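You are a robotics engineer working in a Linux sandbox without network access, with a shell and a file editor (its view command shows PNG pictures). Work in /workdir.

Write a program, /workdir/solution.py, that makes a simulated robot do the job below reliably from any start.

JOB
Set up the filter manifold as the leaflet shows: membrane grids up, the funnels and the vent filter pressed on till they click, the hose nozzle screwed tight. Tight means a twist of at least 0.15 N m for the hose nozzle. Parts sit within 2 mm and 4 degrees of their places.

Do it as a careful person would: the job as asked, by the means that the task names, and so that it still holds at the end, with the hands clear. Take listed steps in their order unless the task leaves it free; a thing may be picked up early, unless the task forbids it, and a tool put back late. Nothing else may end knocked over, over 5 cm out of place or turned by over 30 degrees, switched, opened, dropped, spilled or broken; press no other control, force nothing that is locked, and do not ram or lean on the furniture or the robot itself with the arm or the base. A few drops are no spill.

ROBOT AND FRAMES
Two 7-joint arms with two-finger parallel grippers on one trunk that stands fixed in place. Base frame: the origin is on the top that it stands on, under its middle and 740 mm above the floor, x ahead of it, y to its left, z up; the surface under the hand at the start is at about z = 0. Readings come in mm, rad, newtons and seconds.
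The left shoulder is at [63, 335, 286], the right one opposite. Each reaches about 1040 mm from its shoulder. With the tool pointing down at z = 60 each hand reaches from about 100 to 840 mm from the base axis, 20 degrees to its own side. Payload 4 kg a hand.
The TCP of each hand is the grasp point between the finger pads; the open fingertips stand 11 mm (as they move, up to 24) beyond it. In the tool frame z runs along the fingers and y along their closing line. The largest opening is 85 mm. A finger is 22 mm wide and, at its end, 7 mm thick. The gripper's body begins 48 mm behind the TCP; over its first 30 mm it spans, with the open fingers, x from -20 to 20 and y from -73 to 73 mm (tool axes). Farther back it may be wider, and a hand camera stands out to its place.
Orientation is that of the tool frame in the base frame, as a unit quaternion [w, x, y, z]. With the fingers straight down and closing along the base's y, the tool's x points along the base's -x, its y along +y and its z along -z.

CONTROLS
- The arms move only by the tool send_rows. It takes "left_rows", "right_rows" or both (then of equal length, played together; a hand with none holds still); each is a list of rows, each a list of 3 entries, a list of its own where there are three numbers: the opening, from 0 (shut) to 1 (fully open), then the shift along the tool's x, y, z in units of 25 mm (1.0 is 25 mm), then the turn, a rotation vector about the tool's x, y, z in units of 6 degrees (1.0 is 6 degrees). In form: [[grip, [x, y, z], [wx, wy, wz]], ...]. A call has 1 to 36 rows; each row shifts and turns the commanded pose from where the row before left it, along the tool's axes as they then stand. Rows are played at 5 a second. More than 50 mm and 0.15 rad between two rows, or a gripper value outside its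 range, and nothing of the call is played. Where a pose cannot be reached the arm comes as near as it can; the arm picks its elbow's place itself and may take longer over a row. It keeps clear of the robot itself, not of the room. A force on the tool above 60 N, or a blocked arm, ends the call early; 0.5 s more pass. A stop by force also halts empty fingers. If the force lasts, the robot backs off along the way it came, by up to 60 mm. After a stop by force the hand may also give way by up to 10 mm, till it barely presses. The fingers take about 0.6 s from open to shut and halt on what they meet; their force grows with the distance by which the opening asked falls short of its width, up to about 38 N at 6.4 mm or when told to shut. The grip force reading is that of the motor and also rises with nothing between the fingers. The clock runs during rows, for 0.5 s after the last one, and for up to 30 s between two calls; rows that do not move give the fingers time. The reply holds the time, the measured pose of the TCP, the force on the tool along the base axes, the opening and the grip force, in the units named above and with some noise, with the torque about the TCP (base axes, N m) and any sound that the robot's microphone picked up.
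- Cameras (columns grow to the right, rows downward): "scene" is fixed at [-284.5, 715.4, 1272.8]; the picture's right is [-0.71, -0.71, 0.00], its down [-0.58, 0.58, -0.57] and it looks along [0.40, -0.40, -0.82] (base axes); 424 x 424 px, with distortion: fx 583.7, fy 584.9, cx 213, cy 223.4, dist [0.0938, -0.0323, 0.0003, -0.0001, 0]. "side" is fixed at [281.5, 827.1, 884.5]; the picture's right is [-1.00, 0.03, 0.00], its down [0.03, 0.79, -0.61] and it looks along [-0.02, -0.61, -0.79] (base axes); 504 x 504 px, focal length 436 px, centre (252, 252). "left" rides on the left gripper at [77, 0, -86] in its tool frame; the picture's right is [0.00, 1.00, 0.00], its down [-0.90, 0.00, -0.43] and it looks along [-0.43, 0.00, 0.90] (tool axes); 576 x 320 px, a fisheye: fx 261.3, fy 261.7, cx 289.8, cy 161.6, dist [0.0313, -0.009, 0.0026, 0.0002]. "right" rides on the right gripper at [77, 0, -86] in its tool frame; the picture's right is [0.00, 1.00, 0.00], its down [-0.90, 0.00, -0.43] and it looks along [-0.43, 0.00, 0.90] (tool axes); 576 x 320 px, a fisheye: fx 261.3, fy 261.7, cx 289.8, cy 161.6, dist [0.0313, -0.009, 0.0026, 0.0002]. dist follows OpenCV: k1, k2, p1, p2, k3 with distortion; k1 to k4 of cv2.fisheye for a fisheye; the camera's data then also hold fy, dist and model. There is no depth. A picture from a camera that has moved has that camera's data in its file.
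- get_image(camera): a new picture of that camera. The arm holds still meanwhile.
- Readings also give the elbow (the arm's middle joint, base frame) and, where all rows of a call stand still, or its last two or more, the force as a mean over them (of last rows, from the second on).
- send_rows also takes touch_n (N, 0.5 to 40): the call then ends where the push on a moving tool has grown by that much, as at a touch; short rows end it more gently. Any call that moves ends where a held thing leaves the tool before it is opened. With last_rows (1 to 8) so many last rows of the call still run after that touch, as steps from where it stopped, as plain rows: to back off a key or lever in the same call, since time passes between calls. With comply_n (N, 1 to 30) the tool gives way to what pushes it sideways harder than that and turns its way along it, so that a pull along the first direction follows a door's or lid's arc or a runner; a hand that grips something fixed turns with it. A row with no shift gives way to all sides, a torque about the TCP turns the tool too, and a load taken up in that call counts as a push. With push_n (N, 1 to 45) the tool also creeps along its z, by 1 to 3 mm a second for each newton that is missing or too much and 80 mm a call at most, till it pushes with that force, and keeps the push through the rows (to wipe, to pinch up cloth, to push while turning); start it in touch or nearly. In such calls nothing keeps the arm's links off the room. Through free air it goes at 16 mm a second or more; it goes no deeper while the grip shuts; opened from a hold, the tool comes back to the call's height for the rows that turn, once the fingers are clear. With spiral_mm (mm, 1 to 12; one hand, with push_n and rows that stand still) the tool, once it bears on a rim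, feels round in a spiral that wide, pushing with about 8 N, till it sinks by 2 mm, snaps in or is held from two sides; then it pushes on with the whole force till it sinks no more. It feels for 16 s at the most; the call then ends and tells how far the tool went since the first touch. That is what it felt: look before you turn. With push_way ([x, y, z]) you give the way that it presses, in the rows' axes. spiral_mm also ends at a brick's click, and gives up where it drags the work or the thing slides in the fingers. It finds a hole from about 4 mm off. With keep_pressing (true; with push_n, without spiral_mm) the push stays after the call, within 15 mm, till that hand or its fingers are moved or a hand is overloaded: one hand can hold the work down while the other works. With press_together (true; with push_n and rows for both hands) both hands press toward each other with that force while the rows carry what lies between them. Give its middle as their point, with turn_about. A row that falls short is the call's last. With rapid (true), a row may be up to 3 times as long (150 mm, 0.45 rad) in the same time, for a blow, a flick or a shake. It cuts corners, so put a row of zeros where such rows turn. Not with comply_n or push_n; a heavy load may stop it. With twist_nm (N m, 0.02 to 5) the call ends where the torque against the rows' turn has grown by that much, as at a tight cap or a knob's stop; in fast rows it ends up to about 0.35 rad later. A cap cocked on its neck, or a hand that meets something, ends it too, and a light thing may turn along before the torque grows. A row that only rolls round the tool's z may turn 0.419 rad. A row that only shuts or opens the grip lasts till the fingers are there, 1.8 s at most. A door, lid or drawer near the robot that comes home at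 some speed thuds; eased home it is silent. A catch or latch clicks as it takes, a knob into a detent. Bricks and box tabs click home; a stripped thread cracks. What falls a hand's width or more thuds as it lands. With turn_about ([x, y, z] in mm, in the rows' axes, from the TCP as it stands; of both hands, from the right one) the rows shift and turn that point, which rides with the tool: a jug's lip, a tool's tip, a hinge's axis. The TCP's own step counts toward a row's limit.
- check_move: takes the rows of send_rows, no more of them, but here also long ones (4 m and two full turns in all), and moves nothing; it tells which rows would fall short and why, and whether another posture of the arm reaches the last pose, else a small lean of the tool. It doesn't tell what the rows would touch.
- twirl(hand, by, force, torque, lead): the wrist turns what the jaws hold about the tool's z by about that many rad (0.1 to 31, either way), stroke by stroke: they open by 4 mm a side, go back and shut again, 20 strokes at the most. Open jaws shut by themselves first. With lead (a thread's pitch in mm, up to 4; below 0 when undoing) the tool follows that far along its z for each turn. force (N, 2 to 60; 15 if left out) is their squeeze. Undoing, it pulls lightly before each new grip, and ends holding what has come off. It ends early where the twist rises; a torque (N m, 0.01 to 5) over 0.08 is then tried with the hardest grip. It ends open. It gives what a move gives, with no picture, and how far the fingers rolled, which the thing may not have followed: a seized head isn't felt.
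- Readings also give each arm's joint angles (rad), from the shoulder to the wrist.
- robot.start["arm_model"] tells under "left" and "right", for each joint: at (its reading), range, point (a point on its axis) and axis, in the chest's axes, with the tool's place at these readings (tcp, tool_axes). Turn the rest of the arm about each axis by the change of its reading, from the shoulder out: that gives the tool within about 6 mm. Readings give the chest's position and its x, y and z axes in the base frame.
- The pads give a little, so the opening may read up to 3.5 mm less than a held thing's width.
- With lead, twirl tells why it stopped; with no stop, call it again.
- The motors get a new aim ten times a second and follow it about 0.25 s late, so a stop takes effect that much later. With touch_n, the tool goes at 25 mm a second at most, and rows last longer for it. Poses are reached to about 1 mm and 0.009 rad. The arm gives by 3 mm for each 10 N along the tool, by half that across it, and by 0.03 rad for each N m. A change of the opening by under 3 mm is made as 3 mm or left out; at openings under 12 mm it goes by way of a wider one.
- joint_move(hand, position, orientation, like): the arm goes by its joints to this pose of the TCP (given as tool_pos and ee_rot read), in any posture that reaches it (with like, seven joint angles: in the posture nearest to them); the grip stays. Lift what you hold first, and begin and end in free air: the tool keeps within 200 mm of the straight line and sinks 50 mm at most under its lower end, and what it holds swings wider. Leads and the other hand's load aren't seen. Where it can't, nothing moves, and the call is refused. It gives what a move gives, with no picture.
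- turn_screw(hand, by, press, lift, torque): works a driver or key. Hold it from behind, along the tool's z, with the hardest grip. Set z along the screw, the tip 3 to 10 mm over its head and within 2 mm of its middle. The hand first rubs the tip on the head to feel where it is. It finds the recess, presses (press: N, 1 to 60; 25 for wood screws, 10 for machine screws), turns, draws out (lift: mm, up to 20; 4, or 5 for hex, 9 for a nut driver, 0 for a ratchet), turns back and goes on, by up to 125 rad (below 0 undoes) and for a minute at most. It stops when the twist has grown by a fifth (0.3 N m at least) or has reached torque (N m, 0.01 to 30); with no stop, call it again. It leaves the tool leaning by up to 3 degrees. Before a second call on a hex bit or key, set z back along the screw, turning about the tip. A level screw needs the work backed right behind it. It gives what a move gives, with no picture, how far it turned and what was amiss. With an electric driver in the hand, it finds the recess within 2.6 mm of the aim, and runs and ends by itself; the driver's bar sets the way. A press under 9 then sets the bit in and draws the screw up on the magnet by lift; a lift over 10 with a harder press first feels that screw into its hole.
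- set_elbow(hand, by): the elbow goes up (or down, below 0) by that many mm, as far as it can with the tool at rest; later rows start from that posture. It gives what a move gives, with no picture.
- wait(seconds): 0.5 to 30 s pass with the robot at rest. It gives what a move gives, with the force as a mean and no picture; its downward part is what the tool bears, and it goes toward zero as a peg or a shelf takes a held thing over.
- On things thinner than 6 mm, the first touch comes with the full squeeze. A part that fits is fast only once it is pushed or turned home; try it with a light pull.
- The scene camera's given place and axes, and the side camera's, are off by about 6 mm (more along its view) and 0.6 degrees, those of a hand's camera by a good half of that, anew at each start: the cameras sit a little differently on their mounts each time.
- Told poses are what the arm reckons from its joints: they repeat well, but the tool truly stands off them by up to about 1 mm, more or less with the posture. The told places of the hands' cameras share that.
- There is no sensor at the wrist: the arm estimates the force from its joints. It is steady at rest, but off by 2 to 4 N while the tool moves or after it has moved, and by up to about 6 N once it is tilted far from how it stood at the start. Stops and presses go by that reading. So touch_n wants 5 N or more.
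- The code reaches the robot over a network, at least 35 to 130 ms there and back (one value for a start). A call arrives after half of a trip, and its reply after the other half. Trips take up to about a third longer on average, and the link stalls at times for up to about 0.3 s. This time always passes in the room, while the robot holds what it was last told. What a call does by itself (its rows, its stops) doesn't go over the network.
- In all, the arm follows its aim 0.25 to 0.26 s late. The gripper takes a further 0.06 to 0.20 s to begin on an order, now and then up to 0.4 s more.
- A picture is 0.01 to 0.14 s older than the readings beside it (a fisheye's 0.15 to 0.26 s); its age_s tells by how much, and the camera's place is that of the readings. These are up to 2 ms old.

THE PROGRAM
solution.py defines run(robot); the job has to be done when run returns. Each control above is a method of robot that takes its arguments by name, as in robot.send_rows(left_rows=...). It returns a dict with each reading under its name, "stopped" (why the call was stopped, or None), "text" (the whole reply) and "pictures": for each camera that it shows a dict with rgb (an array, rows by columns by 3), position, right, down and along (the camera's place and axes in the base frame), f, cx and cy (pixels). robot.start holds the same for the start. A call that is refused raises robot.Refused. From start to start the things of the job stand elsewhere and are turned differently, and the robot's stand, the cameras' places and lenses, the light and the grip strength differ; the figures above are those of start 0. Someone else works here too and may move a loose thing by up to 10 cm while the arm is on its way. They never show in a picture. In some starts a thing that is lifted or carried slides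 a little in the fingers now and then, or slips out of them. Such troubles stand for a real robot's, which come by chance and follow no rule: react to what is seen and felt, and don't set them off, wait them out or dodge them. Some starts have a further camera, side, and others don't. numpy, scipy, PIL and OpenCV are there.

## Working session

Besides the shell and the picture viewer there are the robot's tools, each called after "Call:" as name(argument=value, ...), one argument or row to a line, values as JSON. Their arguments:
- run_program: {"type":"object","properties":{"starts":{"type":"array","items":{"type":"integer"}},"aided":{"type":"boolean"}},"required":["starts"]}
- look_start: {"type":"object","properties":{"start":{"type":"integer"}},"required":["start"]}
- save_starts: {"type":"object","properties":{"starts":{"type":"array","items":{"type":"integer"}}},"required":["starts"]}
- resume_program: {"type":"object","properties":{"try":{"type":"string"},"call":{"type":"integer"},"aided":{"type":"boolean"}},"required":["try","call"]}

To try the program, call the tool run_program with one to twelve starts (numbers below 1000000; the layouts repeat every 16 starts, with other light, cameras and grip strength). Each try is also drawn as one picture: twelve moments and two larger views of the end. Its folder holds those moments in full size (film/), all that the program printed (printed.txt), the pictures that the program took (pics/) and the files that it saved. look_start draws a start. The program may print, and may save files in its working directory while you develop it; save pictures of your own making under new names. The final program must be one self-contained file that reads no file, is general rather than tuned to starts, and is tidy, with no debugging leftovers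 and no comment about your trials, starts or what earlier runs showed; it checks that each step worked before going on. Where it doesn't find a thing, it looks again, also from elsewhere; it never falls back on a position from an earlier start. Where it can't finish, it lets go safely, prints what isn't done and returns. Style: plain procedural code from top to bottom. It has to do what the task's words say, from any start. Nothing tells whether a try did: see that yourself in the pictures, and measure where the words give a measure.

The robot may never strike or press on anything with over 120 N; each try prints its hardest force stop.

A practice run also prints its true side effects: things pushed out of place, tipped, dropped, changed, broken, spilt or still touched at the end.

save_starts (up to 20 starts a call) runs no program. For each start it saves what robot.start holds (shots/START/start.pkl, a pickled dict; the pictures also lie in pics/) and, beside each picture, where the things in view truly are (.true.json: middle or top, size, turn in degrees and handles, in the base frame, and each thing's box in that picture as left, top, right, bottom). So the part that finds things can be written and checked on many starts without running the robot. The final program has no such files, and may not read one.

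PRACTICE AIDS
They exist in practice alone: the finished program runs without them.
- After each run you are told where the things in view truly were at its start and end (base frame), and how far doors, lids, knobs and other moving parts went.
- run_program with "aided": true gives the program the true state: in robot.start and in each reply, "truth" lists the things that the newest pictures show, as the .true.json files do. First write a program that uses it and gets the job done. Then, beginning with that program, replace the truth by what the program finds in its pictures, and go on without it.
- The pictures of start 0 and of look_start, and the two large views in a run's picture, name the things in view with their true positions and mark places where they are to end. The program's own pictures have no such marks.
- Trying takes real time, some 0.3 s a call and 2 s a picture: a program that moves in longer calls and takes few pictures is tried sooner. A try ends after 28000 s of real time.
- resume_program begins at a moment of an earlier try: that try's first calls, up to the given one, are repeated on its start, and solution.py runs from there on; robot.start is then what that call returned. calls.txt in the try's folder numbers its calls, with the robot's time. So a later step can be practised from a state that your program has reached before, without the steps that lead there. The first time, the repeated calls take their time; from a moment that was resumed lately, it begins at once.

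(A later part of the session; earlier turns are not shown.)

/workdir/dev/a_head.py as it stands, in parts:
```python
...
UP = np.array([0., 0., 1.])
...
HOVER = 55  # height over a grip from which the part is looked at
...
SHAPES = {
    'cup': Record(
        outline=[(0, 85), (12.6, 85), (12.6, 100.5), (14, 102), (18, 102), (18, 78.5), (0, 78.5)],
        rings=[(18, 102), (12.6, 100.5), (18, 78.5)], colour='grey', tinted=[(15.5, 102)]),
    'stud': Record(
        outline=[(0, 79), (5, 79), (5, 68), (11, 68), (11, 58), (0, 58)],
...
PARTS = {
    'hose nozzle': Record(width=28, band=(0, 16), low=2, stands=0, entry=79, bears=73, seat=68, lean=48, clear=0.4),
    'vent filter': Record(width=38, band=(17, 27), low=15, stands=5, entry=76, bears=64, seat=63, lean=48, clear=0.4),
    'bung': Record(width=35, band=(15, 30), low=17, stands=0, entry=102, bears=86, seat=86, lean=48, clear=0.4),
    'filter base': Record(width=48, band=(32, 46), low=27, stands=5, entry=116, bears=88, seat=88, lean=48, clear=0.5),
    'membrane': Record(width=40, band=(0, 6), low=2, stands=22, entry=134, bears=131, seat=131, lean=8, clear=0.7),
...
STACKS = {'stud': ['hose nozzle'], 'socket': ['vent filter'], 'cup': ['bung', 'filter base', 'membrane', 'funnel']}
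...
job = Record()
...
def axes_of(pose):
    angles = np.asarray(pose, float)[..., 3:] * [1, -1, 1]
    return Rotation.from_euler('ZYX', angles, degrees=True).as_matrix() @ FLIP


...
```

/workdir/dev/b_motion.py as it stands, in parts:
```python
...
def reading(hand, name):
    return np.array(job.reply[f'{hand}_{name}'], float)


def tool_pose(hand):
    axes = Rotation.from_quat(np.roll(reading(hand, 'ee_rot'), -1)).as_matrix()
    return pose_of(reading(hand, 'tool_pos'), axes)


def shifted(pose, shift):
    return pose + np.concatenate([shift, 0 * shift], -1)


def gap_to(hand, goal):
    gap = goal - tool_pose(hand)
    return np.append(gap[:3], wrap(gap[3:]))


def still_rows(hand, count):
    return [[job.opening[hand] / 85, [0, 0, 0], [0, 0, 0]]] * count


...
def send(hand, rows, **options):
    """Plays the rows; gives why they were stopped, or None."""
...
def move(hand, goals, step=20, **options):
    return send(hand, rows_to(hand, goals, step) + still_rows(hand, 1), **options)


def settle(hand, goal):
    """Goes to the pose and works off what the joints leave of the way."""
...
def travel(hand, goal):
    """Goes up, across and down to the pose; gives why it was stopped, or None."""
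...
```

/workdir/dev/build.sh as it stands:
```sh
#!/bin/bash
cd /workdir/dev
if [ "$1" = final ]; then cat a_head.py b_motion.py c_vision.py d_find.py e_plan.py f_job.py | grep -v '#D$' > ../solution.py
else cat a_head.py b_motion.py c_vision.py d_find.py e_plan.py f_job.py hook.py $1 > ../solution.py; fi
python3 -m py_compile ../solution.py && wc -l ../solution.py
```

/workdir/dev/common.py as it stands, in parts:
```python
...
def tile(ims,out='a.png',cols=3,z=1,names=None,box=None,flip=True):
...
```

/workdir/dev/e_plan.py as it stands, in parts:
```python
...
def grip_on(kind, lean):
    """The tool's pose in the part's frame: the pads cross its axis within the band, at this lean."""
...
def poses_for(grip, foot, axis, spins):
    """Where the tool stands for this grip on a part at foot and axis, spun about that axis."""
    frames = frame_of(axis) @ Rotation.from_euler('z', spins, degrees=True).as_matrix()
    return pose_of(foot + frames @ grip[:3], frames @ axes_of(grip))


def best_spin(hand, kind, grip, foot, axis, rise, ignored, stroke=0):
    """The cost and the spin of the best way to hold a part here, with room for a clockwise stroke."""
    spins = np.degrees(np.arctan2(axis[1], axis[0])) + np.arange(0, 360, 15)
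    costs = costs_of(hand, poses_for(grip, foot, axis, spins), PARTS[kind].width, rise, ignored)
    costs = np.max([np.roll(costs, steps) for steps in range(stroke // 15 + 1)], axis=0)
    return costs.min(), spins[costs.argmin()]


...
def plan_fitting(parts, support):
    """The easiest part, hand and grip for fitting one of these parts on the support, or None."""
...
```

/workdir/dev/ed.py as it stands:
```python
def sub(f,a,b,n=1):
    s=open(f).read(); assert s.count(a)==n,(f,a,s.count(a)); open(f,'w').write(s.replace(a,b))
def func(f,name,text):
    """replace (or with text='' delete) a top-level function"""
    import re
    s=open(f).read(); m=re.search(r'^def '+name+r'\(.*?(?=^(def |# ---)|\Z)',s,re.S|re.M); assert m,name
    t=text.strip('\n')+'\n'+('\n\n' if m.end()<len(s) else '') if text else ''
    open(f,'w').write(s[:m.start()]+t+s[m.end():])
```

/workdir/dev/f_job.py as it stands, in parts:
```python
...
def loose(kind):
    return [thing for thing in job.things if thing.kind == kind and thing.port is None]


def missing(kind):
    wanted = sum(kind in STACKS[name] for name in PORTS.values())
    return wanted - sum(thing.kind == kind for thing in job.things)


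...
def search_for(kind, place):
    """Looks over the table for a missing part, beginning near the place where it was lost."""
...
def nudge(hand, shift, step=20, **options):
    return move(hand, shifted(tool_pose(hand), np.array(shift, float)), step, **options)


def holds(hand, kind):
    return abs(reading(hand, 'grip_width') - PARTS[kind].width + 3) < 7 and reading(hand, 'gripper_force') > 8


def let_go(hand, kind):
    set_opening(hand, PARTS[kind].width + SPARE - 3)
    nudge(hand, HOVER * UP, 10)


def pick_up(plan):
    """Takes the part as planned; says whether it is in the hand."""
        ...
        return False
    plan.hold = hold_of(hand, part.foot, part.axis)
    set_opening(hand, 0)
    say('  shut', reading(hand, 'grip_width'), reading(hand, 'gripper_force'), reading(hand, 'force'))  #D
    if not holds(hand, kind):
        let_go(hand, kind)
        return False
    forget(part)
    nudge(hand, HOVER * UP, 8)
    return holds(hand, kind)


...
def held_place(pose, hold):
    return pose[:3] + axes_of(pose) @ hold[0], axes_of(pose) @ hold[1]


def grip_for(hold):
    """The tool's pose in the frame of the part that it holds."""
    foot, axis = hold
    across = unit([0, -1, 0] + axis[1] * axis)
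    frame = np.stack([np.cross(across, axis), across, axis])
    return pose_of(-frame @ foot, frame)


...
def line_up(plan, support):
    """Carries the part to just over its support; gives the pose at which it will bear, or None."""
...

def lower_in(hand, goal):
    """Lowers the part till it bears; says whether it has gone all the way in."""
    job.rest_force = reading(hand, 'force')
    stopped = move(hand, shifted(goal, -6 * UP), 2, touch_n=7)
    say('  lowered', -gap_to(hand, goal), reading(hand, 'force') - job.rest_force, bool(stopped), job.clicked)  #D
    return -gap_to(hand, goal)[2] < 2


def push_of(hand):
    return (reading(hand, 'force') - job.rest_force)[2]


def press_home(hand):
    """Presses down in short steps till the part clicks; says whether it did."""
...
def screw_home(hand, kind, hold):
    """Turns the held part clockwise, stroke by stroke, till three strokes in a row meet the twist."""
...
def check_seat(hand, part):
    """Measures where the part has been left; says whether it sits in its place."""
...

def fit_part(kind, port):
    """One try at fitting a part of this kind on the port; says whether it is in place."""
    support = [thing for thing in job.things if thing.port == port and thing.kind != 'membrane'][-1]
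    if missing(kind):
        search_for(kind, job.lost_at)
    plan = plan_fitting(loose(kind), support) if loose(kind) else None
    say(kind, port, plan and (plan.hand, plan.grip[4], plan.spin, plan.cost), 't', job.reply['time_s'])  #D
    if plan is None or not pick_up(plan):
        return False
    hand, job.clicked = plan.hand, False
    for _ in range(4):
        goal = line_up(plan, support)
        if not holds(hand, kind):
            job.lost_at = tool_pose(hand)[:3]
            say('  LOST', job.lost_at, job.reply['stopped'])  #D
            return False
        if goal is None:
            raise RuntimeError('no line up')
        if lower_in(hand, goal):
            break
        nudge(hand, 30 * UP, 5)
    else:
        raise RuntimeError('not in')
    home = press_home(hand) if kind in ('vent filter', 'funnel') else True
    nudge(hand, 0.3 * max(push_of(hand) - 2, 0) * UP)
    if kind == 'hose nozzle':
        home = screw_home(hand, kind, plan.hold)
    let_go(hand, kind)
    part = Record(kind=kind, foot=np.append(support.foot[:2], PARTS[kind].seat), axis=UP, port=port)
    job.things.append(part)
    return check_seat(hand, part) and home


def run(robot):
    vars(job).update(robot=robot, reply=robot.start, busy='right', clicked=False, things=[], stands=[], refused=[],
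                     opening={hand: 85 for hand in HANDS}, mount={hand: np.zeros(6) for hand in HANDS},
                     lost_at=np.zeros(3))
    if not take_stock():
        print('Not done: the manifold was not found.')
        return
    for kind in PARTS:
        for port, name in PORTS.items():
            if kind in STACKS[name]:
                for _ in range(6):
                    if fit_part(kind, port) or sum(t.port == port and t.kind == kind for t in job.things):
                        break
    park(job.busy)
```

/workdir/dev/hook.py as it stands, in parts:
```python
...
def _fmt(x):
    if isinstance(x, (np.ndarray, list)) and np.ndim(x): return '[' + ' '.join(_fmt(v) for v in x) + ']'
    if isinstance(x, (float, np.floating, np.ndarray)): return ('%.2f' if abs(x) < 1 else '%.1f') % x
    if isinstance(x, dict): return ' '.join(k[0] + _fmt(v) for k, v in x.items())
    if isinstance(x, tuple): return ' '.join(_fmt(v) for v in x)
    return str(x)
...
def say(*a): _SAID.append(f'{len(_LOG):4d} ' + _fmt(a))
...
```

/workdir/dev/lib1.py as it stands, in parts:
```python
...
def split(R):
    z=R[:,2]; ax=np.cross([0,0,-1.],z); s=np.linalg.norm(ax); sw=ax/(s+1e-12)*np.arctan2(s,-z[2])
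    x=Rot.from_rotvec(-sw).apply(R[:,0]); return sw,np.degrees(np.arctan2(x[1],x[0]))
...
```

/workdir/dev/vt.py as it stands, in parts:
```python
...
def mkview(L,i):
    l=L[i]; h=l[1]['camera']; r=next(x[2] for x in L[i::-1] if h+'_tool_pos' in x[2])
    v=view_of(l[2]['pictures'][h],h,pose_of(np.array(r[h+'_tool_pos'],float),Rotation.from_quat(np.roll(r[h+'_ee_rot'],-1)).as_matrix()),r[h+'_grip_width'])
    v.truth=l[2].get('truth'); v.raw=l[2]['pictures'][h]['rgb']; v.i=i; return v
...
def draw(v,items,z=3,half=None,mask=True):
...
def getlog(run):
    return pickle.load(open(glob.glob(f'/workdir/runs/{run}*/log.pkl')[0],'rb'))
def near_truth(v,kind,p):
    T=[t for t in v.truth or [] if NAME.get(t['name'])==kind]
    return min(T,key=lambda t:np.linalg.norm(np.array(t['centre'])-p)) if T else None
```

```bash
cd /workdir/runs; grep -v noted 013_start32/said.txt | cut -c1-150; grep -v 'noted' 013_start41/said.txt | cut -c1-150
```

```text
  56 manifold [212.9 107.5 87.3] l[1.2 -0.57 -0.18 -0.04 -0.11 0.05] r[1.2 2.2 -7.4 -0.25 0.21 -0.06] [434.0 48.0 9.0]
  56 hose nozzle -165 right 0.00 60.0 0.00 t 104.7
  62   sight hose nozzle [352.0 -100.6 -0.01] [0.03 -0.57 -0.01] 0.75 0.90 err [0.00 -0.60 -0.00] tilt 0 0
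  70   shut 28.0 33.6 [0.40 -0.60 -0.10]
  74   hold [-0.47 0.14 -0.00] [0.04 -0.05 0.00] 0.71 0.81 28.0 err [0.70 -0.70 -0.40] tilt 0 0
  74   support stud [-0.09 -1.2 0.00] 0.66 0.87
  79   lowered [0.05 -0.19 0.29 0.11 -0.17 0.00] [0.90 -2.9 1.2] True False
 237   screwed 000000000000000000000100123
 240   seat [0.46 -1.3 -0.01] 0.51 0.88 err [0.50 0.20 -0.00] tilt 1 0
 240 vent filter 165 left -24.0 135.0 2.5 t 418.8
 246   sight vent filter [254.7 607.7 5.0] [0.72 -2.3 0.05] 0.82 0.97 err [0.70 0.70 -0.50] tilt 0 0
 249   shut 35.6 33.4 [-0.70 0.50 0.60]
 254   hold [-0.91 0.02 0.03] [0.03 0.00 -0.01] 0.46 0.56 35.6 err [-0.80 1.2 0.90] tilt 0 4
 254   support socket [-1.1 2.3 0.01] 0.88 0.99
 262   lowered [0.51 0.15 14.4 0.10 0.09 0.20] [-0.30 -1.2 2.0] True False
 266   hold [-0.86 -0.06 4.0] [0.06 -0.04 -0.03] 0.67 0.91 37.2 err [-0.70 4.2 -0.50] tilt 0 0
 266   support socket [-0.69 1.3 -0.00] 0.90 0.98
 274   lowered [-0.23 0.51 12.1 -0.09 0.03 0.12] [-0.50 0.90 -0.60] True False
 278   hold [0.10 0.00 0.13] [0.38 -0.03 -0.17] 0.72 0.90 37.2 err [-1.6 3.4 -0.90] tilt 0 0
 278   support socket [-1.2 2.0 0.00] 0.89 0.99
 281   lowered [-0.48 0.47 -1.4 0.06 -0.11 0.17] [-1.5 -2.0 0.00] True True
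 285   seat [-0.82 0.78 0.46] 0.83 0.96 err [0.00 1.8 -0.00] tilt 1 0
 285 bung -100 left -4.0 30.0 0.75 t 490.3
 289   sight bung [270.1 482.2 -0.03] [0.12 0.19 -0.03] 0.89 0.99 err [0.10 1.2 -0.00] tilt 0 0
 292   shut 26.3 33.6 [-0.40 0.50 3.8]
 296   hold [0.77 -0.30 0.01] [0.44 -0.12 -0.03] 0.71 0.76 26.3 err [1.7 -0.10 1.1] tilt 0 0
 296   support cup [0.22 -0.42 -0.02] 0.75 0.94
 300   lowered [0.28 -0.46 1.0 0.34 -0.15 -0.15] [-0.20 1.9 1.2] True False
 304   seat [1.2 -0.47 0.19] 1.1 0.97 err [2.0 1.1 0.20] tilt 1 0
 304 bung 0 left -16.0 30.0 2.3 t 524.8
 307   sight bung [202.1 435.1 -0.01] [0.06 -0.85 -0.01] 0.86 0.97 err [0.10 1.1 -0.00] tilt 0 0
 311   shut 27.7 29.5 [0.10 0.80 0.10]
 315   hold [-0.04 -0.22 0.06] [0.45 -0.04 -0.13] 0.77 0.75 27.2 err [1.4 0.30 -0.10] tilt 1 1
 315   support cup [-0.40 -0.25 -0.01] 0.87 0.87
 322   lowered [0.64 0.80 0.21 0.08 -0.10 -0.01] [-1.1 -0.70 1.1] True False
 326   seat [-0.01 0.09 -0.11] 0.27 0.91 err [1.0 0.60 -0.10] tilt 0 0
 326 bung 100 left -32.0 30.0 3.5 t 560.6
 329   sight bung [182.1 366.4 -0.07] [0.11 -1.6 -0.07] 0.83 0.95 err [1.1 0.40 -0.10] tilt 0 0
 332   shut 27.2 33.4 [-0.90 0.90 1.4]
 336   hold [0.02 -0.09 0.12] [0.21 0.01 -0.13] 0.78 0.83 27.2 err [0.90 1.3 0.20] tilt 0 1
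 336   support cup [0.02 -0.85 -0.02] 0.88 0.94
 339   lowered [0.17 0.07 0.47 -0.09 0.16 -0.02] [-0.80 2.1 0.50] True False
 343   seat [-0.18 -1.3 -0.11] 0.56 0.87 err [0.50 0.20 -0.10] tilt 1 0
 343 filter base -100 left 0.00 300.0 0.00 t 587.5
 346   sight filter base [441.3 440.2 4.9] [-0.66 0.17 -0.06] 0.78 0.90 err [0.30 0.20 -0.10] tilt 0 0
 352   shut 47.6 33.7 [1.0 -0.10 -0.90]
 356   hold [1.4 0.40 -0.06] [-2.7 -0.08 0.07] 0.72 0.76 47.3 err [-0.10 -0.00 0.30] tilt 3 1
 356   support bung [-1.3 0.17 0.01] 0.87 0.95
 364   lowered [0.11 -0.82 25.4 -0.18 -0.00 0.19] [2.1 0.70 -1.2] True False
 368   hold [0.02 0.37 0.02] [0.15 -0.10 -0.01] 0.76 0.84 47.3 err [0.20 0.40 -0.50] tilt 0 2
 368   support bung [-0.90 1.0 -0.01] 0.87 1.00
 372   lowered [-0.18 -1.1 0.27 -0.08 0.42 -0.03] [0.40 -0.10 -0.80] True False
 376   seat [-1.1 0.93 -0.39] 0.42 0.96 err [0.00 1.1 -0.40] tilt 0 0
 376 filter base 0 left 0.00 0.00 0.00 t 639.8
 379   sight filter base [480.1 388.2 4.9] [0.13 0.21 -0.07] 0.76 0.87 err [0.10 0.20 -0.10] tilt 0 0
 383   shut 47.3 33.8 [0.10 0.50 0.00]
 387   hold [1.1 -0.16 0.04] [-0.81 -0.01 0.00] 0.71 0.84 47.3 err [0.80 1.2 0.10] tilt 1 0
 387   support bung [1.2 -0.24 0.02] 0.83 0.91
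 395   lowered [0.11 0.40 25.7 -0.18 -0.03 -0.06] [-0.10 -0.60 -1.1] True False
 399   hold [0.36 -0.12 0.03] [-0.45 -0.03 0.01] 0.73 0.85 47.3 err [1.1 0.40 -0.10] tilt 1 1
 399   support bung [1.1 0.89 -0.01] 0.79 0.94
 403   lowered [-0.28 -0.59 0.35 -0.18 0.09 0.07] [-1.8 -0.10 2.2] True False
 407   seat [1.5 0.29 -0.65] 1.3 0.90 err [0.90 0.90 -0.70] tilt 1 0
 407 filter base 100 left -8.0 0.00 0.92 t 688.2
 410   sight filter base [402.4 492.4 4.9] [0.43 -1.6 -0.07] 0.80 0.89 err [0.40 0.40 -0.10] tilt 0 0
 417   shut 47.3 33.6 [-1.4 -0.70 -1.0]
 421   hold [-0.90 -0.11 -5.0] [0.07 -0.05 -0.01] 0.65 0.80 47.3 err [-0.30 0.30 -0.40] tilt 0 1
 421   support bung [-0.24 0.68 -0.01] 0.90 0.99
 429   lowered [0.20 -0.25 24.9 -0.25 -0.03 0.19] [-0.20 -1.2 1.8] True False
 433   hold [-0.10 -0.11 -0.00] [0.01 -0.05 -0.00] 0.71 0.78 47.3 err [0.10 0.30 -0.20] tilt 0 1
 433   support bung [-0.38 1.6 -0.01] 0.91 0.99
 436   lowered [0.09 -0.82 0.02 -0.29 0.03 -0.33] [-1.0 0.40 1.0] True False
 440   seat [0.42 1.2 -0.38] 0.71 0.93 err [0.70 1.3 -0.40] tilt 1 0
 440 membrane -100 right 0.00 60.0 0.00 t 735.8
 445   sight membrane [354.2 -172.1 22.0] [0.19 -0.10 0.05] 0.97 0.98 err [1.2 -0.10 0.00] tilt 0 0
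 448   shut 39.5 33.9 [-0.20 -1.1 2.5]
 452   hold [-0.54 -0.07 -0.05] [0.24 -0.09 0.00] 0.73 0.92 39.5 err [0.40 0.20 -0.40] tilt 0 2
 452   support filter base [-0.07 -1.3 0.06] 0.71 0.87
 460   lowered [0.03 0.21 0.99 -0.11 0.20 0.04] [0.90 0.50 3.8] True False
 464   seat [-1.1 -1.1 0.82] 0.19 0.73 err [-0.90 -0.00 0.80] tilt 0 0
 464 membrane 0 right 0.00 60.0 0.00 t 773.5
 467   sight membrane [352.3 -236.8 22.0] [-1.7 1.2 0.05] 0.97 0.97 err [0.30 0.20 0.00] tilt 0 0
 475   shut 39.5 34.4 [0.70 -0.80 2.5]
 480   hold [-0.22 -0.33 0.01] [-0.37 0.01 0.00] 0.69 0.92 39.5 err [0.30 0.10 -0.20] tilt 1 2
 480   support filter base [-0.44 -0.81 0.01] 0.71 0.86
 486   lowered [-0.33 -0.19 0.93 0.34 -0.08 -0.20] [0.00 0.20 1.7] True False
 490   seat [-2.2 -0.90 0.39] 0.14 0.71 err [-0.80 0.00 0.40] tilt 0 0
 490 membrane 100 right 0.00 0.00 0.38 t 811.7
 493   sight membrane [351.0 -301.4 22.0] [-1.0 2.6 0.05] 0.96 0.98 err [1.0 0.60 0.00] tilt 0 0
 496   shut 40.0 33.6 [2.7 -2.0 1.6]
 500   hold [-0.06 0.06 -2.9] [-0.39 0.01 0.00] 0.56 0.77 40.0 err [0.10 0.00 3.0] tilt 0 1
 500   support filter base [-0.18 -1.6 0.02] 0.82 0.95
 504   lowered [-0.07 0.31 3.7 -0.16 -0.08 0.20] [1.2 0.80 -0.10] True False
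 508   hold [0.01 -0.02 1.1] [-0.28 0.00 0.00] 0.60 0.80 40.0 err [-0.20 0.20 2.1] tilt 0 1
 508   support filter base [-0.31 -1.4 0.03] 0.79 0.91
 511   lowered [0.26 0.08 2.6 -0.27 0.15 -0.05] [-3.5 -0.60 1.2] True False
 515   hold [-0.12 -0.06 0.04] [-0.19 0.00 0.00] 0.61 0.82 40.0 err [0.40 0.60 1.0] tilt 0 1
 515   support filter base [-0.24 -1.7 0.01] 0.81 0.94
 518   lowered [0.22 0.58 2.8 -0.13 0.18 0.14] [-2.3 -1.9 -0.50] True False
 522   hold [-0.59 0.11 0.01] [2.6 0.01 0.02] 0.61 0.70 40.0 err [0.10 0.20 2.0] tilt 2 2
 522   support filter base [-0.44 -1.8 -0.01] 0.81 0.95
 527   lowered [0.17 0.19 2.8 -0.13 -0.05 0.09] [0.90 -1.9 2.5] True False
  54 manifold [190.7 -134.5 84.3] l[0.19 -1.7 6.6 0.19 0.37 0.21] r[-3.2 -1.0 -6.8 -0.20 0.12 -0.22] [386.0 -256.0 -6.0]
  54 hose nozzle -165 right -32.0 90.0 5.3 t 101.3
  60   sight hose nozzle [306.3 -310.7 -0.01] [0.25 -0.67 -0.01] 0.80 0.90 err [0.30 -0.70 -0.00] tilt 0 0
  63   shut 27.6 28.4 [0.60 0.20 0.90]
  68   hold [0.43 -0.03 -1.0] [-0.11 -0.10 0.07] 0.53 0.91 27.6 err [-0.30 -0.30 0.10] tilt 0 1
  68   support stud [0.60 -1.0 -0.03] 0.54 0.85
  71   lowered [0.29 0.20 0.75 -0.08 -0.12 0.05] [-0.70 0.30 2.0] True False
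 229   screwed 001001012010001000001000123
 232   seat [0.97 -0.53 -0.18] 0.35 0.94 err [0.20 -0.10 -0.20] tilt 0 0
 232 vent filter 165 right 16.0 90.0 2.1 t 430.2
 236   sight vent filter [202.2 324.4 5.0] [0.23 -1.6 -0.00] 0.88 0.95 err [0.20 -0.60 -0.50] tilt 0 0
 243   shut 36.0 28.6 [1.1 -0.20 0.30]
 247   hold [0.73 0.06 -0.02] [0.30 0.06 0.09] 0.70 0.75 36.0 err [-0.00 -0.00 1.0] tilt 0 0
 247   support socket [1.6 -1.0 -0.01] 0.59 0.79
 252   lowered [-0.40 0.76 0.55 0.16 -0.14 0.07] [1.4 2.0 -2.5] True True
 256   seat [1.3 -1.5 0.62] 0.74 0.96 err [0.40 -0.50 0.10] tilt 1 0
 256 bung -100 right -16.0 345.0 1.9 t 469.4
 260   sight bung [174.9 163.2 -0.01] [0.89 1.2 -0.01] 0.87 0.98 err [0.90 0.20 -0.00] tilt 0 0
 264   shut 28.3 26.4 [1.1 1.0 2.6]
 268   hold [0.14 0.11 0.07] [0.17 -0.02 -0.05] 0.65 0.71 28.3 err [-0.20 0.50 0.50] tilt 0 0
 268   support cup [1.2 -0.85 -0.00] 0.84 0.95
 273   lowered [0.81 0.14 0.37 0.54 0.09 0.22] [0.80 0.20 0.20] True False
 277   seat [1.3 -1.8 -0.19] 1.1 0.90 err [0.30 -0.50 -0.20] tilt 1 0
 277 bung 0 right 0.00 165.0 0.95 t 506.1
 280   sight bung [74.4 179.8 -0.00] [0.45 -0.24 -0.00] 0.85 0.95 err [0.40 -0.20 -0.00] tilt 0 0
 283   shut 26.9 28.5 [1.5 1.7 2.1]
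 287   hold [0.16 0.27 0.02] [0.05 0.11 -0.00] 0.71 0.76 26.9 err [-0.30 -0.00 0.30] tilt 1 1
 287   support cup [1.1 -1.3 -0.01] 0.68 0.92
 294   lowered [-0.61 -0.17 0.57 -0.41 0.25 0.12] [-0.70 0.30 0.60] True False
 298   seat [1.5 -1.3 0.21] 0.26 0.96 err [1.1 0.30 0.20] tilt 0 0
 298 bung 100 right -16.0 45.0 2.6 t 543.1
 302   sight bung [83.3 40.5 0.01] [1.3 0.46 0.01] 0.86 0.96 err [0.30 -0.50 0.00] tilt 0 0
 305   shut 26.9 28.9 [0.70 1.1 -0.10]
 309   hold [-0.04 0.09 0.06] [0.39 0.03 -0.11] 0.72 0.76 26.9 err [0.60 0.00 -0.20] tilt 0 0
 309   support cup [1.2 -1.1 -0.00] 0.82 0.92
 315   lowered [-0.08 0.80 0.42 -0.40 -0.16 -0.02] [2.7 0.90 2.4] True False
 319   seat [0.99 -1.1 -0.02] 0.52 0.89 err [0.60 -0.90 -0.00] tilt 1 0
 319 filter base -100 left 0.00 255.0 0.68 t 576.8
 325   sight filter base [288.7 154.6 5.1] [0.73 0.56 0.10] 0.81 0.93 err [-1.3 0.60 0.10] tilt 0 0
 329   shut 47.5 29.0 [0.90 -1.6 -0.10]
 333   hold [0.16 -0.60 -0.01] [-0.08 0.20 0.00] 0.57 0.65 47.5 err [-0.40 -0.50 -0.30] tilt 0 0
 333   support bung [-0.42 2.2 0.01] 0.86 0.95
 341   lowered [-0.48 -0.15 0.31 0.46 -0.15 -0.03] [0.50 1.3 2.6] True False
 345   seat [-0.21 2.3 0.43] 0.92 0.94 err [-0.40 0.70 0.40] tilt 1 0
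 345 filter base 0 left 0.00 270.0 0.52 t 626.2
 348   sight filter base [301.8 218.1 5.0] [-0.20 0.11 0.01] 0.80 0.90 err [-0.20 0.10 0.00] tilt 0 0
 354   shut 46.8 28.3 [0.00 -2.1 -0.50]
 358   hold [-0.11 0.44 0.98] [0.21 -0.08 0.00] 0.70 0.66 46.8 err [-0.40 0.60 -2.1] tilt 0 0
 358   support bung [-2.1 0.62 0.00] 0.83 0.96
 361   lowered [0.81 -0.17 24.4 -0.09 0.13 0.08] [1.7 1.00 0.00] True False
 365   hold [-0.36 0.33 -0.05] [0.19 -0.06 0.00] 0.74 0.69 46.8 err [0.30 0.90 -1.8] tilt 0 0
 365   support bung [-2.0 0.82 0.01] 0.85 0.95
 373   lowered [0.80 0.06 -1.0 -0.34 -0.06 0.02] [0.00 2.3 0.90] True False
 377   seat [-2.2 0.09 0.59] 0.74 0.94 err [-1.3 0.50 0.60] tilt 1 0
 377 filter base 100 left -4.0 345.0 0.71 t 677.0
 380   sight filter base [314.3 282.6 5.0] [0.26 -1.4 0.03] 0.78 0.90 err [-0.70 0.60 0.00] tilt 0 0
 383   shut 48.0 29.2 [0.10 -0.60 -0.70]
 387   hold [1.3 -0.52 0.04] [-0.19 0.08 0.01] 0.59 0.72 48.0 err [0.10 1.1 0.60] tilt 1 1
 387   support bung [-0.34 1.7 -0.02] 0.86 0.99
 395   lowered [0.36 0.19 25.3 0.23 -0.12 -0.05] [0.20 0.50 0.20] True False
 399   hold [0.32 -0.02 -0.99] [-0.16 -0.05 0.01] 0.65 0.74 48.0 err [0.60 1.6 1.1] tilt 0 2
 399   support bung [-0.85 1.5 -0.01] 0.84 0.98
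 406   lowered [0.93 0.16 26.1 0.23 0.04 -0.10] [0.40 0.90 0.20] True False
 410   hold [0.63 0.14 1.0] [-0.62 0.03 0.05] 0.55 0.50 48.0 err [-0.60 -1.4 -0.10] tilt 0 2
 410   support bung [-1.7 0.71 0.01] 0.87 0.98
 418   lowered [0.31 -0.79 0.26 -0.12 0.11 0.50] [1.1 -0.60 2.0] True False
 422   seat [-2.1 1.4 0.05] 0.54 0.93 err [-1.7 0.30 0.00] tilt 1 0
 422 membrane -100 right -8.0 240.0 1.9 t 750.6
 427   sight membrane [277.5 -509.6 22.0] [-0.47 0.41 0.03] 0.96 0.97 err [0.50 -0.60 0.00] tilt 0 0
 435   shut 40.1 28.8 [0.90 0.50 1.1]
 440   hold [-0.31 0.17 0.00] [-0.37 0.14 0.06] 0.61 0.92 40.1 err [-0.60 -0.80 -0.40] tilt 1 3
 440   support filter base [0.72 -0.30 -0.04] 0.86 0.92
 448   lowered [-0.25 0.31 0.69 0.02 0.15 -0.05] [0.90 -1.1 0.50] True False
 452   seat [0.25 -0.41 0.55] 2.2 0.91 err [0.30 -0.80 0.50] tilt 2 0
 452 membrane 0 right 0.00 0.00 0.03 t 801.0
 455   sight membrane [266.7 -573.5 22.0] [0.74 2.5 0.02] 0.95 0.99 err [0.70 -0.50 0.00] tilt 0 0
 461   shut 39.1 29.1 [0.90 -0.70 -1.5]
 466   hold [-0.05 -0.17 0.05] [-0.46 -0.02 -0.00] 0.75 0.97 39.1 err [0.30 -0.40 0.20] tilt 0 0
 466   support filter base [1.7 -0.63 -0.01] 0.81 0.92
 469   lowered [0.66 0.11 0.27 0.07 0.02 0.18] [0.90 -1.1 1.8] True False
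 473   seat [1.1 -0.12 0.88] 0.63 0.68 err [-0.90 0.20 0.90] tilt 1 0
 473 membrane 100 right -4.0 330.0 0.78 t 835.3
 476   sight membrane [287.9 -445.0 22.0] [-0.09 0.99 -0.00] 0.96 0.97 err [-0.10 -0.00 -0.00] tilt 0 0
 484   shut 40.1 28.5 [0.20 -1.5 0.00]
 488   hold [-0.39 -0.32 -0.01] [-0.01 -0.05 0.00] 0.79 0.86 40.1 err [0.20 -1.1 -0.30] tilt 0 2
 488   support filter base [1.8 -1.0 -0.03] 0.83 0.94
 496   lowered [-0.34 -0.28 0.53 -0.23 0.14 -0.01] [1.8 -1.6 -0.10] True False
 500   seat [1.4 -1.2 0.15] 1.4 0.86 err [-0.00 0.20 0.20] tilt 1 0
 500 funnel -100 right -8.0 0.00 0.93 t 876.1
 503   sight funnel [129.8 -624.0 0.12] [-0.19 -0.01 0.12] 0.62 0.80 err [0.80 -0.00 0.10] tilt 0 0
 507   shut 55.2 28.8 [0.30 -0.80 -0.30]
 511   hold [-0.33 0.21 0.11] [-0.05 0.14 0.01] 0.53 0.80 55.2 err [0.50 -0.00 0.50] tilt 0 0
 511   support filter base [-0.66 -1.5 -0.00] 0.77 0.56
 519   lowered [-0.22 0.45 0.27 -0.18 0.25 -0.04] [-0.50 -0.40 1.0] True False
 520    press [182.3 -233.2 192.0] [-0.80 -0.50 3.2] False
 521    press [182.5 -233.0 191.9] [-1.3 -0.80 6.4] False
 522    press [182.8 -233.0 191.7] [-1.7 -1.2 9.5] False
 523    press [182.9 -233.0 191.6] [-1.8 -0.60 15.5] False
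 524    press [183.2 -232.9 191.5] [-2.1 -0.80 18.5] False
 525    press [182.8 -232.8 190.5] [-1.9 -0.80 19.0] True
 529   seat [0.06 -1.3 0.39] 0.12 0.82 err [-0.10 -0.80 0.40] tilt 0 0
 529 funnel 0 right -16.0 300.0 2.1 t 919.7
 532   sight funnel [160.7 -475.6 0.16] [0.68 0.42 0.16] 0.67 0.88 err [0.70 0.40 0.20] tilt 0 0
 537   shut 55.9 28.7 [1.5 0.90 -0.80]
 541   hold [0.12 -0.29 -0.03] [-0.10 0.26 0.03] 0.59 0.80 55.9 err [0.80 -0.40 0.20] tilt 0 0
 541   support filter base [-0.06 -0.85 0.00] 0.76 0.66
 544   lowered [1.3 0.70 0.16 -0.24 -0.04 -0.05] [0.60 -0.60 2.1] True False
 545    press [192.7 -135.0 192.8] [1.5 1.00 4.0] False
 546    press [192.4 -134.8 192.7] [3.0 -0.20 6.8] False
 547    press [192.6 -134.9 192.7] [1.5 0.20 10.1] False
 548    press [192.7 -134.7 192.5] [0.90 -0.50 16.1] False
 549    press [192.5 -134.4 192.5] [1.8 -1.3 18.8] False
 550    press [192.9 -134.5 191.7] [1.9 -0.80 18.6] True
 554   seat [1.4 -0.60 0.35] 0.49 0.72 err [0.10 -0.10 0.40] tilt 0 0
 554 funnel 100 right -32.0 285.0 4.9 t 960.2
 557   sight funnel [74.5 -424.0 0.14] [0.54 -4.0 0.14] 0.64 0.83 err [0.50 -0.00 0.10] tilt 0 0
 560   shut 55.7 28.7 [-1.5 0.40 0.20]
 566   hold [-0.94 0.02 -0.09] [0.05 0.19 -0.03] 0.48 0.69 55.7 err [0.00 -0.60 -0.10] tilt 0 0
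 566   support filter base [1.9 -1.3 -0.00] 0.77 0.87
 574   lowered [-0.03 -0.67 0.50 -0.13 0.10 -0.34] [0.50 -1.5 1.5] True False
 575    press [197.9 -32.4 193.2] [-0.60 -2.6 4.1] False
 576    press [197.9 -32.4 193.2] [-0.60 -3.0 6.5] False
 577    press [197.8 -32.3 193.1] [-0.70 -3.4 9.0] False
 578    press [197.8 -32.2 193.1] [-0.80 -3.6 11.5] False
 579    press [197.8 -32.1 193.0] [-1.4 -4.2 16.2] False
 580    press [198.0 -32.1 192.9] [-2.5 -3.9 18.5] False
 581    press [197.8 -31.9 192.8] [-2.1 -4.6 20.8] False
 582    press [197.8 -32.0 192.1] [-3.7 -4.6 21.9] True
 586   seat [2.4 -0.89 0.29] 0.12 0.68 err [0.90 -0.60 0.30] tilt 0 0
```

```bash
cd /workdir/dev; python3 - <<'E'
from vt import *
L=getlog('013_start32')
job.mount={'left':np.array([1.2,-0.57,-0.18,-0.04,-0.11,0.05]),'right':np.array([1.2,2.2,-7.4,-0.25,0.21,-0.06])}
ims=[];names=[]
for i,k,lean in ((253,'vent filter',-24),(265,'vent filter',-24),(277,'vent filter',-24),(355,'filter base',0),(420,'filter base',-8),(451,'membrane',0),(499,'membrane',0),(521,'membrane',0)):
    v=mkview(L,i); g=grip_on(k,lean); A=axes_of(g); foot,axis=held_place(v.pose,(-g[:3]@A,UP@A))
    t=near_truth(v,k,foot); H=max(z for r,z in SHAPES[k].outline)
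    print(i,k,(t['centre']-(foot+axis*H/2))@axes_of(v.pose),t['tilt'],v.width,v.pose)
    ims.append(draw(v,[(k,foot,axis)],z=4,half=220,mask=False)); names.append(i)
tile(ims,cols=4,names=names)
E
```

```text
253 vent filter [ 0.57 -0.38  0.46] 4 35.6 [222.6  264.7  162.   -75.26 -23.89  -0.2 ]
265 vent filter [1.79 0.48 2.03] 0 37.2 [223.3  263.3  160.9  -75.23 -24.12  -0.08]
277 vent filter [ 1.36 -0.62  1.97] 0 37.2 [224.2  261.7  164.7  -75.17 -23.92   0.24]
355 filter base [0.42 0.08 0.83] 1 47.3 [ 227.3    24.1   210.7  -134.97   -0.3    -0.12]
420 filter base [-0.79 -0.01 -5.53] 1 47.3 [202.1  223.   210.6  -44.66  -7.73  -0.2 ]
451 membrane [-1.33  0.22 -0.53] 2 39.5 [184.2    7.3  203.6   -0.23   0.34  -0.23]
499 membrane [ 0.33 -0.22 -0.12] 1 40.0 [240.3  195.   204.   149.87  -0.19  -0.17]
521 membrane [-0.35 -0.32 -0.01] 2 40.0 [239.5  195.5  202.1  150.09  -0.86  -0.35]
```

View /workdir/v/a.png

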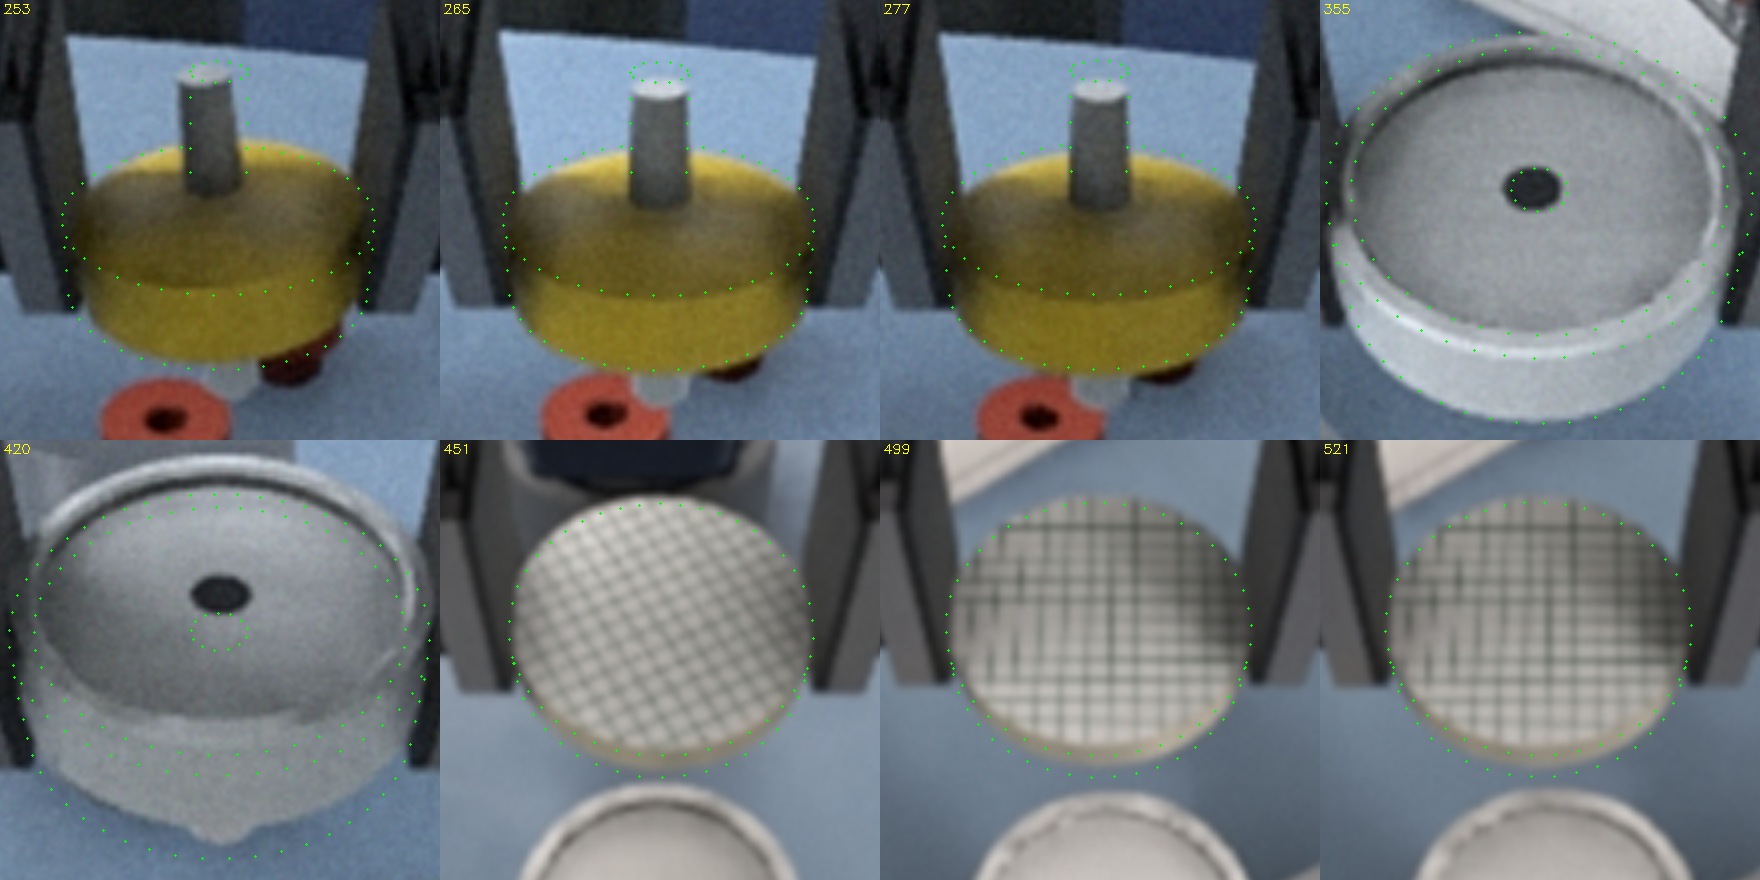

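```bash
cd /workdir/dev; cat > sh.py <<'E'
from vt import *
L=getlog(sys.argv[1]); a,b=int(sys.argv[2]),int(sys.argv[3])
for i in range(a,min(b+1,len(L))):
    n,k,r,who=L[i]
    h=k.get('hand') or k.get('camera') or ('left' if 'left_rows' in k else 'right')
    w='>'.join(x.split(':')[0] for x in who[2:] if x.split(':')[0] not in('send','call','run','fit_part'))
    if n=='get_image': print(i,'image',h,w); continue
    job.reply=r; rows=k.get(h+'_rows',[])
    ex=[l[:110] for l in r['text'].split('\n') if not l.startswith(('left','right','chest','time_s'))]
    f=lambda x,d=1:' '.join(f'{v:.{d}f}' for v in np.atleast_1d(x))
    print(i,h[0],w,len(rows),'|',f(tool_pose(h)),'| F',f(reading(h,'force')),'| w',f(reading(h,'grip_width')),f(reading(h,'gripper_force'),0),*(['| J',f(np.degrees(reading(h,'joint angles')),0)] if len(sys.argv)>4 else []),*ex)
E
python3 sh.py 013_start32 407 421
```

```text
407 l pick_up>travel 14 | 424.0 494.5 300.6 -0.1 -8.1 0.1 | F 1.4 0.2 0.7 | w 62.4 0
408 l pick_up>travel>move 7 | 403.3 493.3 109.7 0.3 -7.9 -0.1 | F -1.7 0.4 1.7 | w 62.4 0
409 image left pick_up>look
410 l pick_up>move 12 | 404.4 492.4 55.4 -0.1 -7.8 -0.1 | F -0.1 0.5 -0.7 | w 62.4 0
411 l pick_up>settle>move 2 | 404.6 492.2 55.5 -0.1 -8.3 0.2 | F 1.1 0.3 -0.4 | w 62.4 0
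412 l pick_up>settle>move 2 | 403.6 492.7 55.3 -0.1 -8.3 0.2 | F 0.2 0.5 0.3 | w 62.4 0
413 l pick_up>settle>move 2 | 403.8 491.9 55.3 -0.1 -7.8 -0.1 | F -1.1 2.6 -2.1 | w 62.4 0
414 l pick_up>settle>move 2 | 403.8 492.0 55.2 -0.1 -7.8 -0.1 | F -1.1 2.6 -2.1 | w 62.4 0
415 l pick_up>settle>move 2 | 404.2 492.6 55.0 -0.1 -7.8 -0.1 | F 0.3 1.2 0.1 | w 62.4 0
416 l pick_up>set_opening 2 | 403.9 492.4 55.0 0.4 -8.1 0.1 | F -1.4 -0.7 -1.0 | w 47.3 34
417 l pick_up>nudge>move 8 | 404.3 492.6 109.6 0.4 -8.1 0.1 | F -1.3 -0.2 -0.3 | w 47.3 34
418 l line_up>travel 14 | 208.0 215.3 300.2 -45.3 -7.7 -0.1 | F 0.5 0.3 1.2 | w 47.3 33
419 l line_up>travel>move 4 | 202.1 223.0 210.6 -44.7 -7.7 -0.2 | F -0.2 0.7 -1.2 | w 47.3 34
420 image left line_up>look
421 l line_up>move 3 | 218.6 204.3 185.9 -45.2 -7.7 -0.2 | F -1.2 0.4 0.1 | w 47.3 33
```

```bash
cd /workdir/dev; python3 - <<'E'
from ed import *
func('f_job.py','lower_in','''
def lower_onto(hand, goal):
    """Lowers the held part till it bears on something; gives its height over the goal."""
    job.rest_force = reading(hand, 'force')
    stopped = move(hand, shifted(goal, -6 * UP), 2, touch_n=7)
    say('  lowered', -gap_to(hand, goal), reading(hand, 'force') - job.rest_force, bool(stopped), job.clicked)  #D
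    return -gap_to(hand, goal)[2]


def insert(hand, kind, goal):
    """Lowers the part into its support, feeling round if it lands on the rim; says whether it is in."""
    part = PARTS[kind]
    height, allowed = lower_onto(hand, goal), min((part.entry - part.bears) * 0.6, 6)
    if height > allowed and kind != 'membrane' and holds(hand, kind):
        down = -axes_of(tool_pose(hand))[2]
        send(hand, still_rows(hand, 3), push_n=9, spiral_mm=4, push_way=down.tolist())
        height = -gap_to(hand, goal)[2]
        say('  spiral', -gap_to(hand, goal), reading(hand, 'force') - job.rest_force, job.clicked, [l[:150] for l in job.reply['text'].split('\\n') if not l.startswith(('left', 'right', 'chest', 'time_s', 'truth'))])  #D
    return height < allowed


def ease_off(hand):
    if push_of(hand) > 3:
        nudge(hand, 0.3 * (push_of(hand) - 2) * UP)


def put_down(plan, foot, axis):
    """Sets the held part down loose."""
    hand, kind, grip = plan.hand, plan.part.kind, grip_for(plan.hold)
    cost, spin = best_spin(hand, kind, grip, foot, axis, HOVER, [])
    goal = poses_for(grip, foot, axis, spin if np.isfinite(cost) else plan.spin)
    say('  PUT DOWN', foot, axis, cost)  #D
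    if not travel(hand, shifted(goal, HOVER * UP)):
        settle(hand, shifted(goal, 25 * UP))
    if holds(hand, kind):
        lower_onto(hand, goal)
        ease_off(hand)
        job.things.append(Record(kind=kind, foot=foot, axis=axis, port=None))
    job.lost_at = tool_pose(hand)[:3]
    let_go(hand, kind)
''')
func('f_job.py','fit_part','''
def fit_part(kind, port):
    """One try at fitting a part of this kind on the port; says whether it is in place."""
    support = [thing for thing in job.things if thing.port == port and thing.kind != 'membrane'][-1]
    if missing(kind):
        search_for(kind, job.lost_at)
    plan = plan_fitting(loose(kind), support) if loose(kind) else None
    say(kind, port, plan and (plan.hand, plan.grip[4], plan.spin, plan.cost), 't', job.reply['time_s'])  #D
    if plan is None or not pick_up(plan):
        return False
    hand, job.clicked, inserted = plan.hand, False, False
    for _ in range(4):
        goal = line_up(plan, support)
        inserted = goal is not None and insert(hand, kind, goal)
        if inserted or goal is None:
            break
        nudge(hand, 30 * UP, 5)
    if not holds(hand, kind):
        job.lost_at = tool_pose(hand)[:3]
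        say('  LOST', job.lost_at, job.reply['stopped'])  #D
        return False
    if not inserted:
        put_down(plan, plan.part.foot, plan.part.axis)
        return False
    home = press_home(hand) if kind in ('vent filter', 'funnel') else True
    ease_off(hand)
    if kind == 'hose nozzle':
        home = screw_home(hand, kind, plan.hold)
    let_go(hand, kind)
    part = Record(kind=kind, foot=np.append(support.foot[:2], PARTS[kind].seat), axis=UP, port=port)
    job.things.append(part)
    return check_seat(hand, part) and home
''')
sub('f_job.py',"""    nudge(hand, HOVER * UP, 8)
    return holds(hand, kind)""","""    nudge(hand, HOVER * UP, 8)
    if not holds(hand, kind): say('  LOST at lift', tool_pose(hand), job.reply['stopped'])  #D
    return holds(hand, kind)""")
sub('f_job.py',"""                for _ in range(6):
""","""                for _ in range(4):
""")
sub('f_job.py',"""            if kind in STACKS[name]:
""","""            if kind in STACKS[name] and sum(t.port == port for t in job.things) == STACKS[name].index(kind) + 1:
""")
sub('hook.py',"if isinstance(x, (np.ndarray, list)) and np.ndim(x)","if isinstance(x, list) or isinstance(x, np.ndarray) and x.ndim")
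E
./build.sh
```

```text
1171 ../solution.py
```

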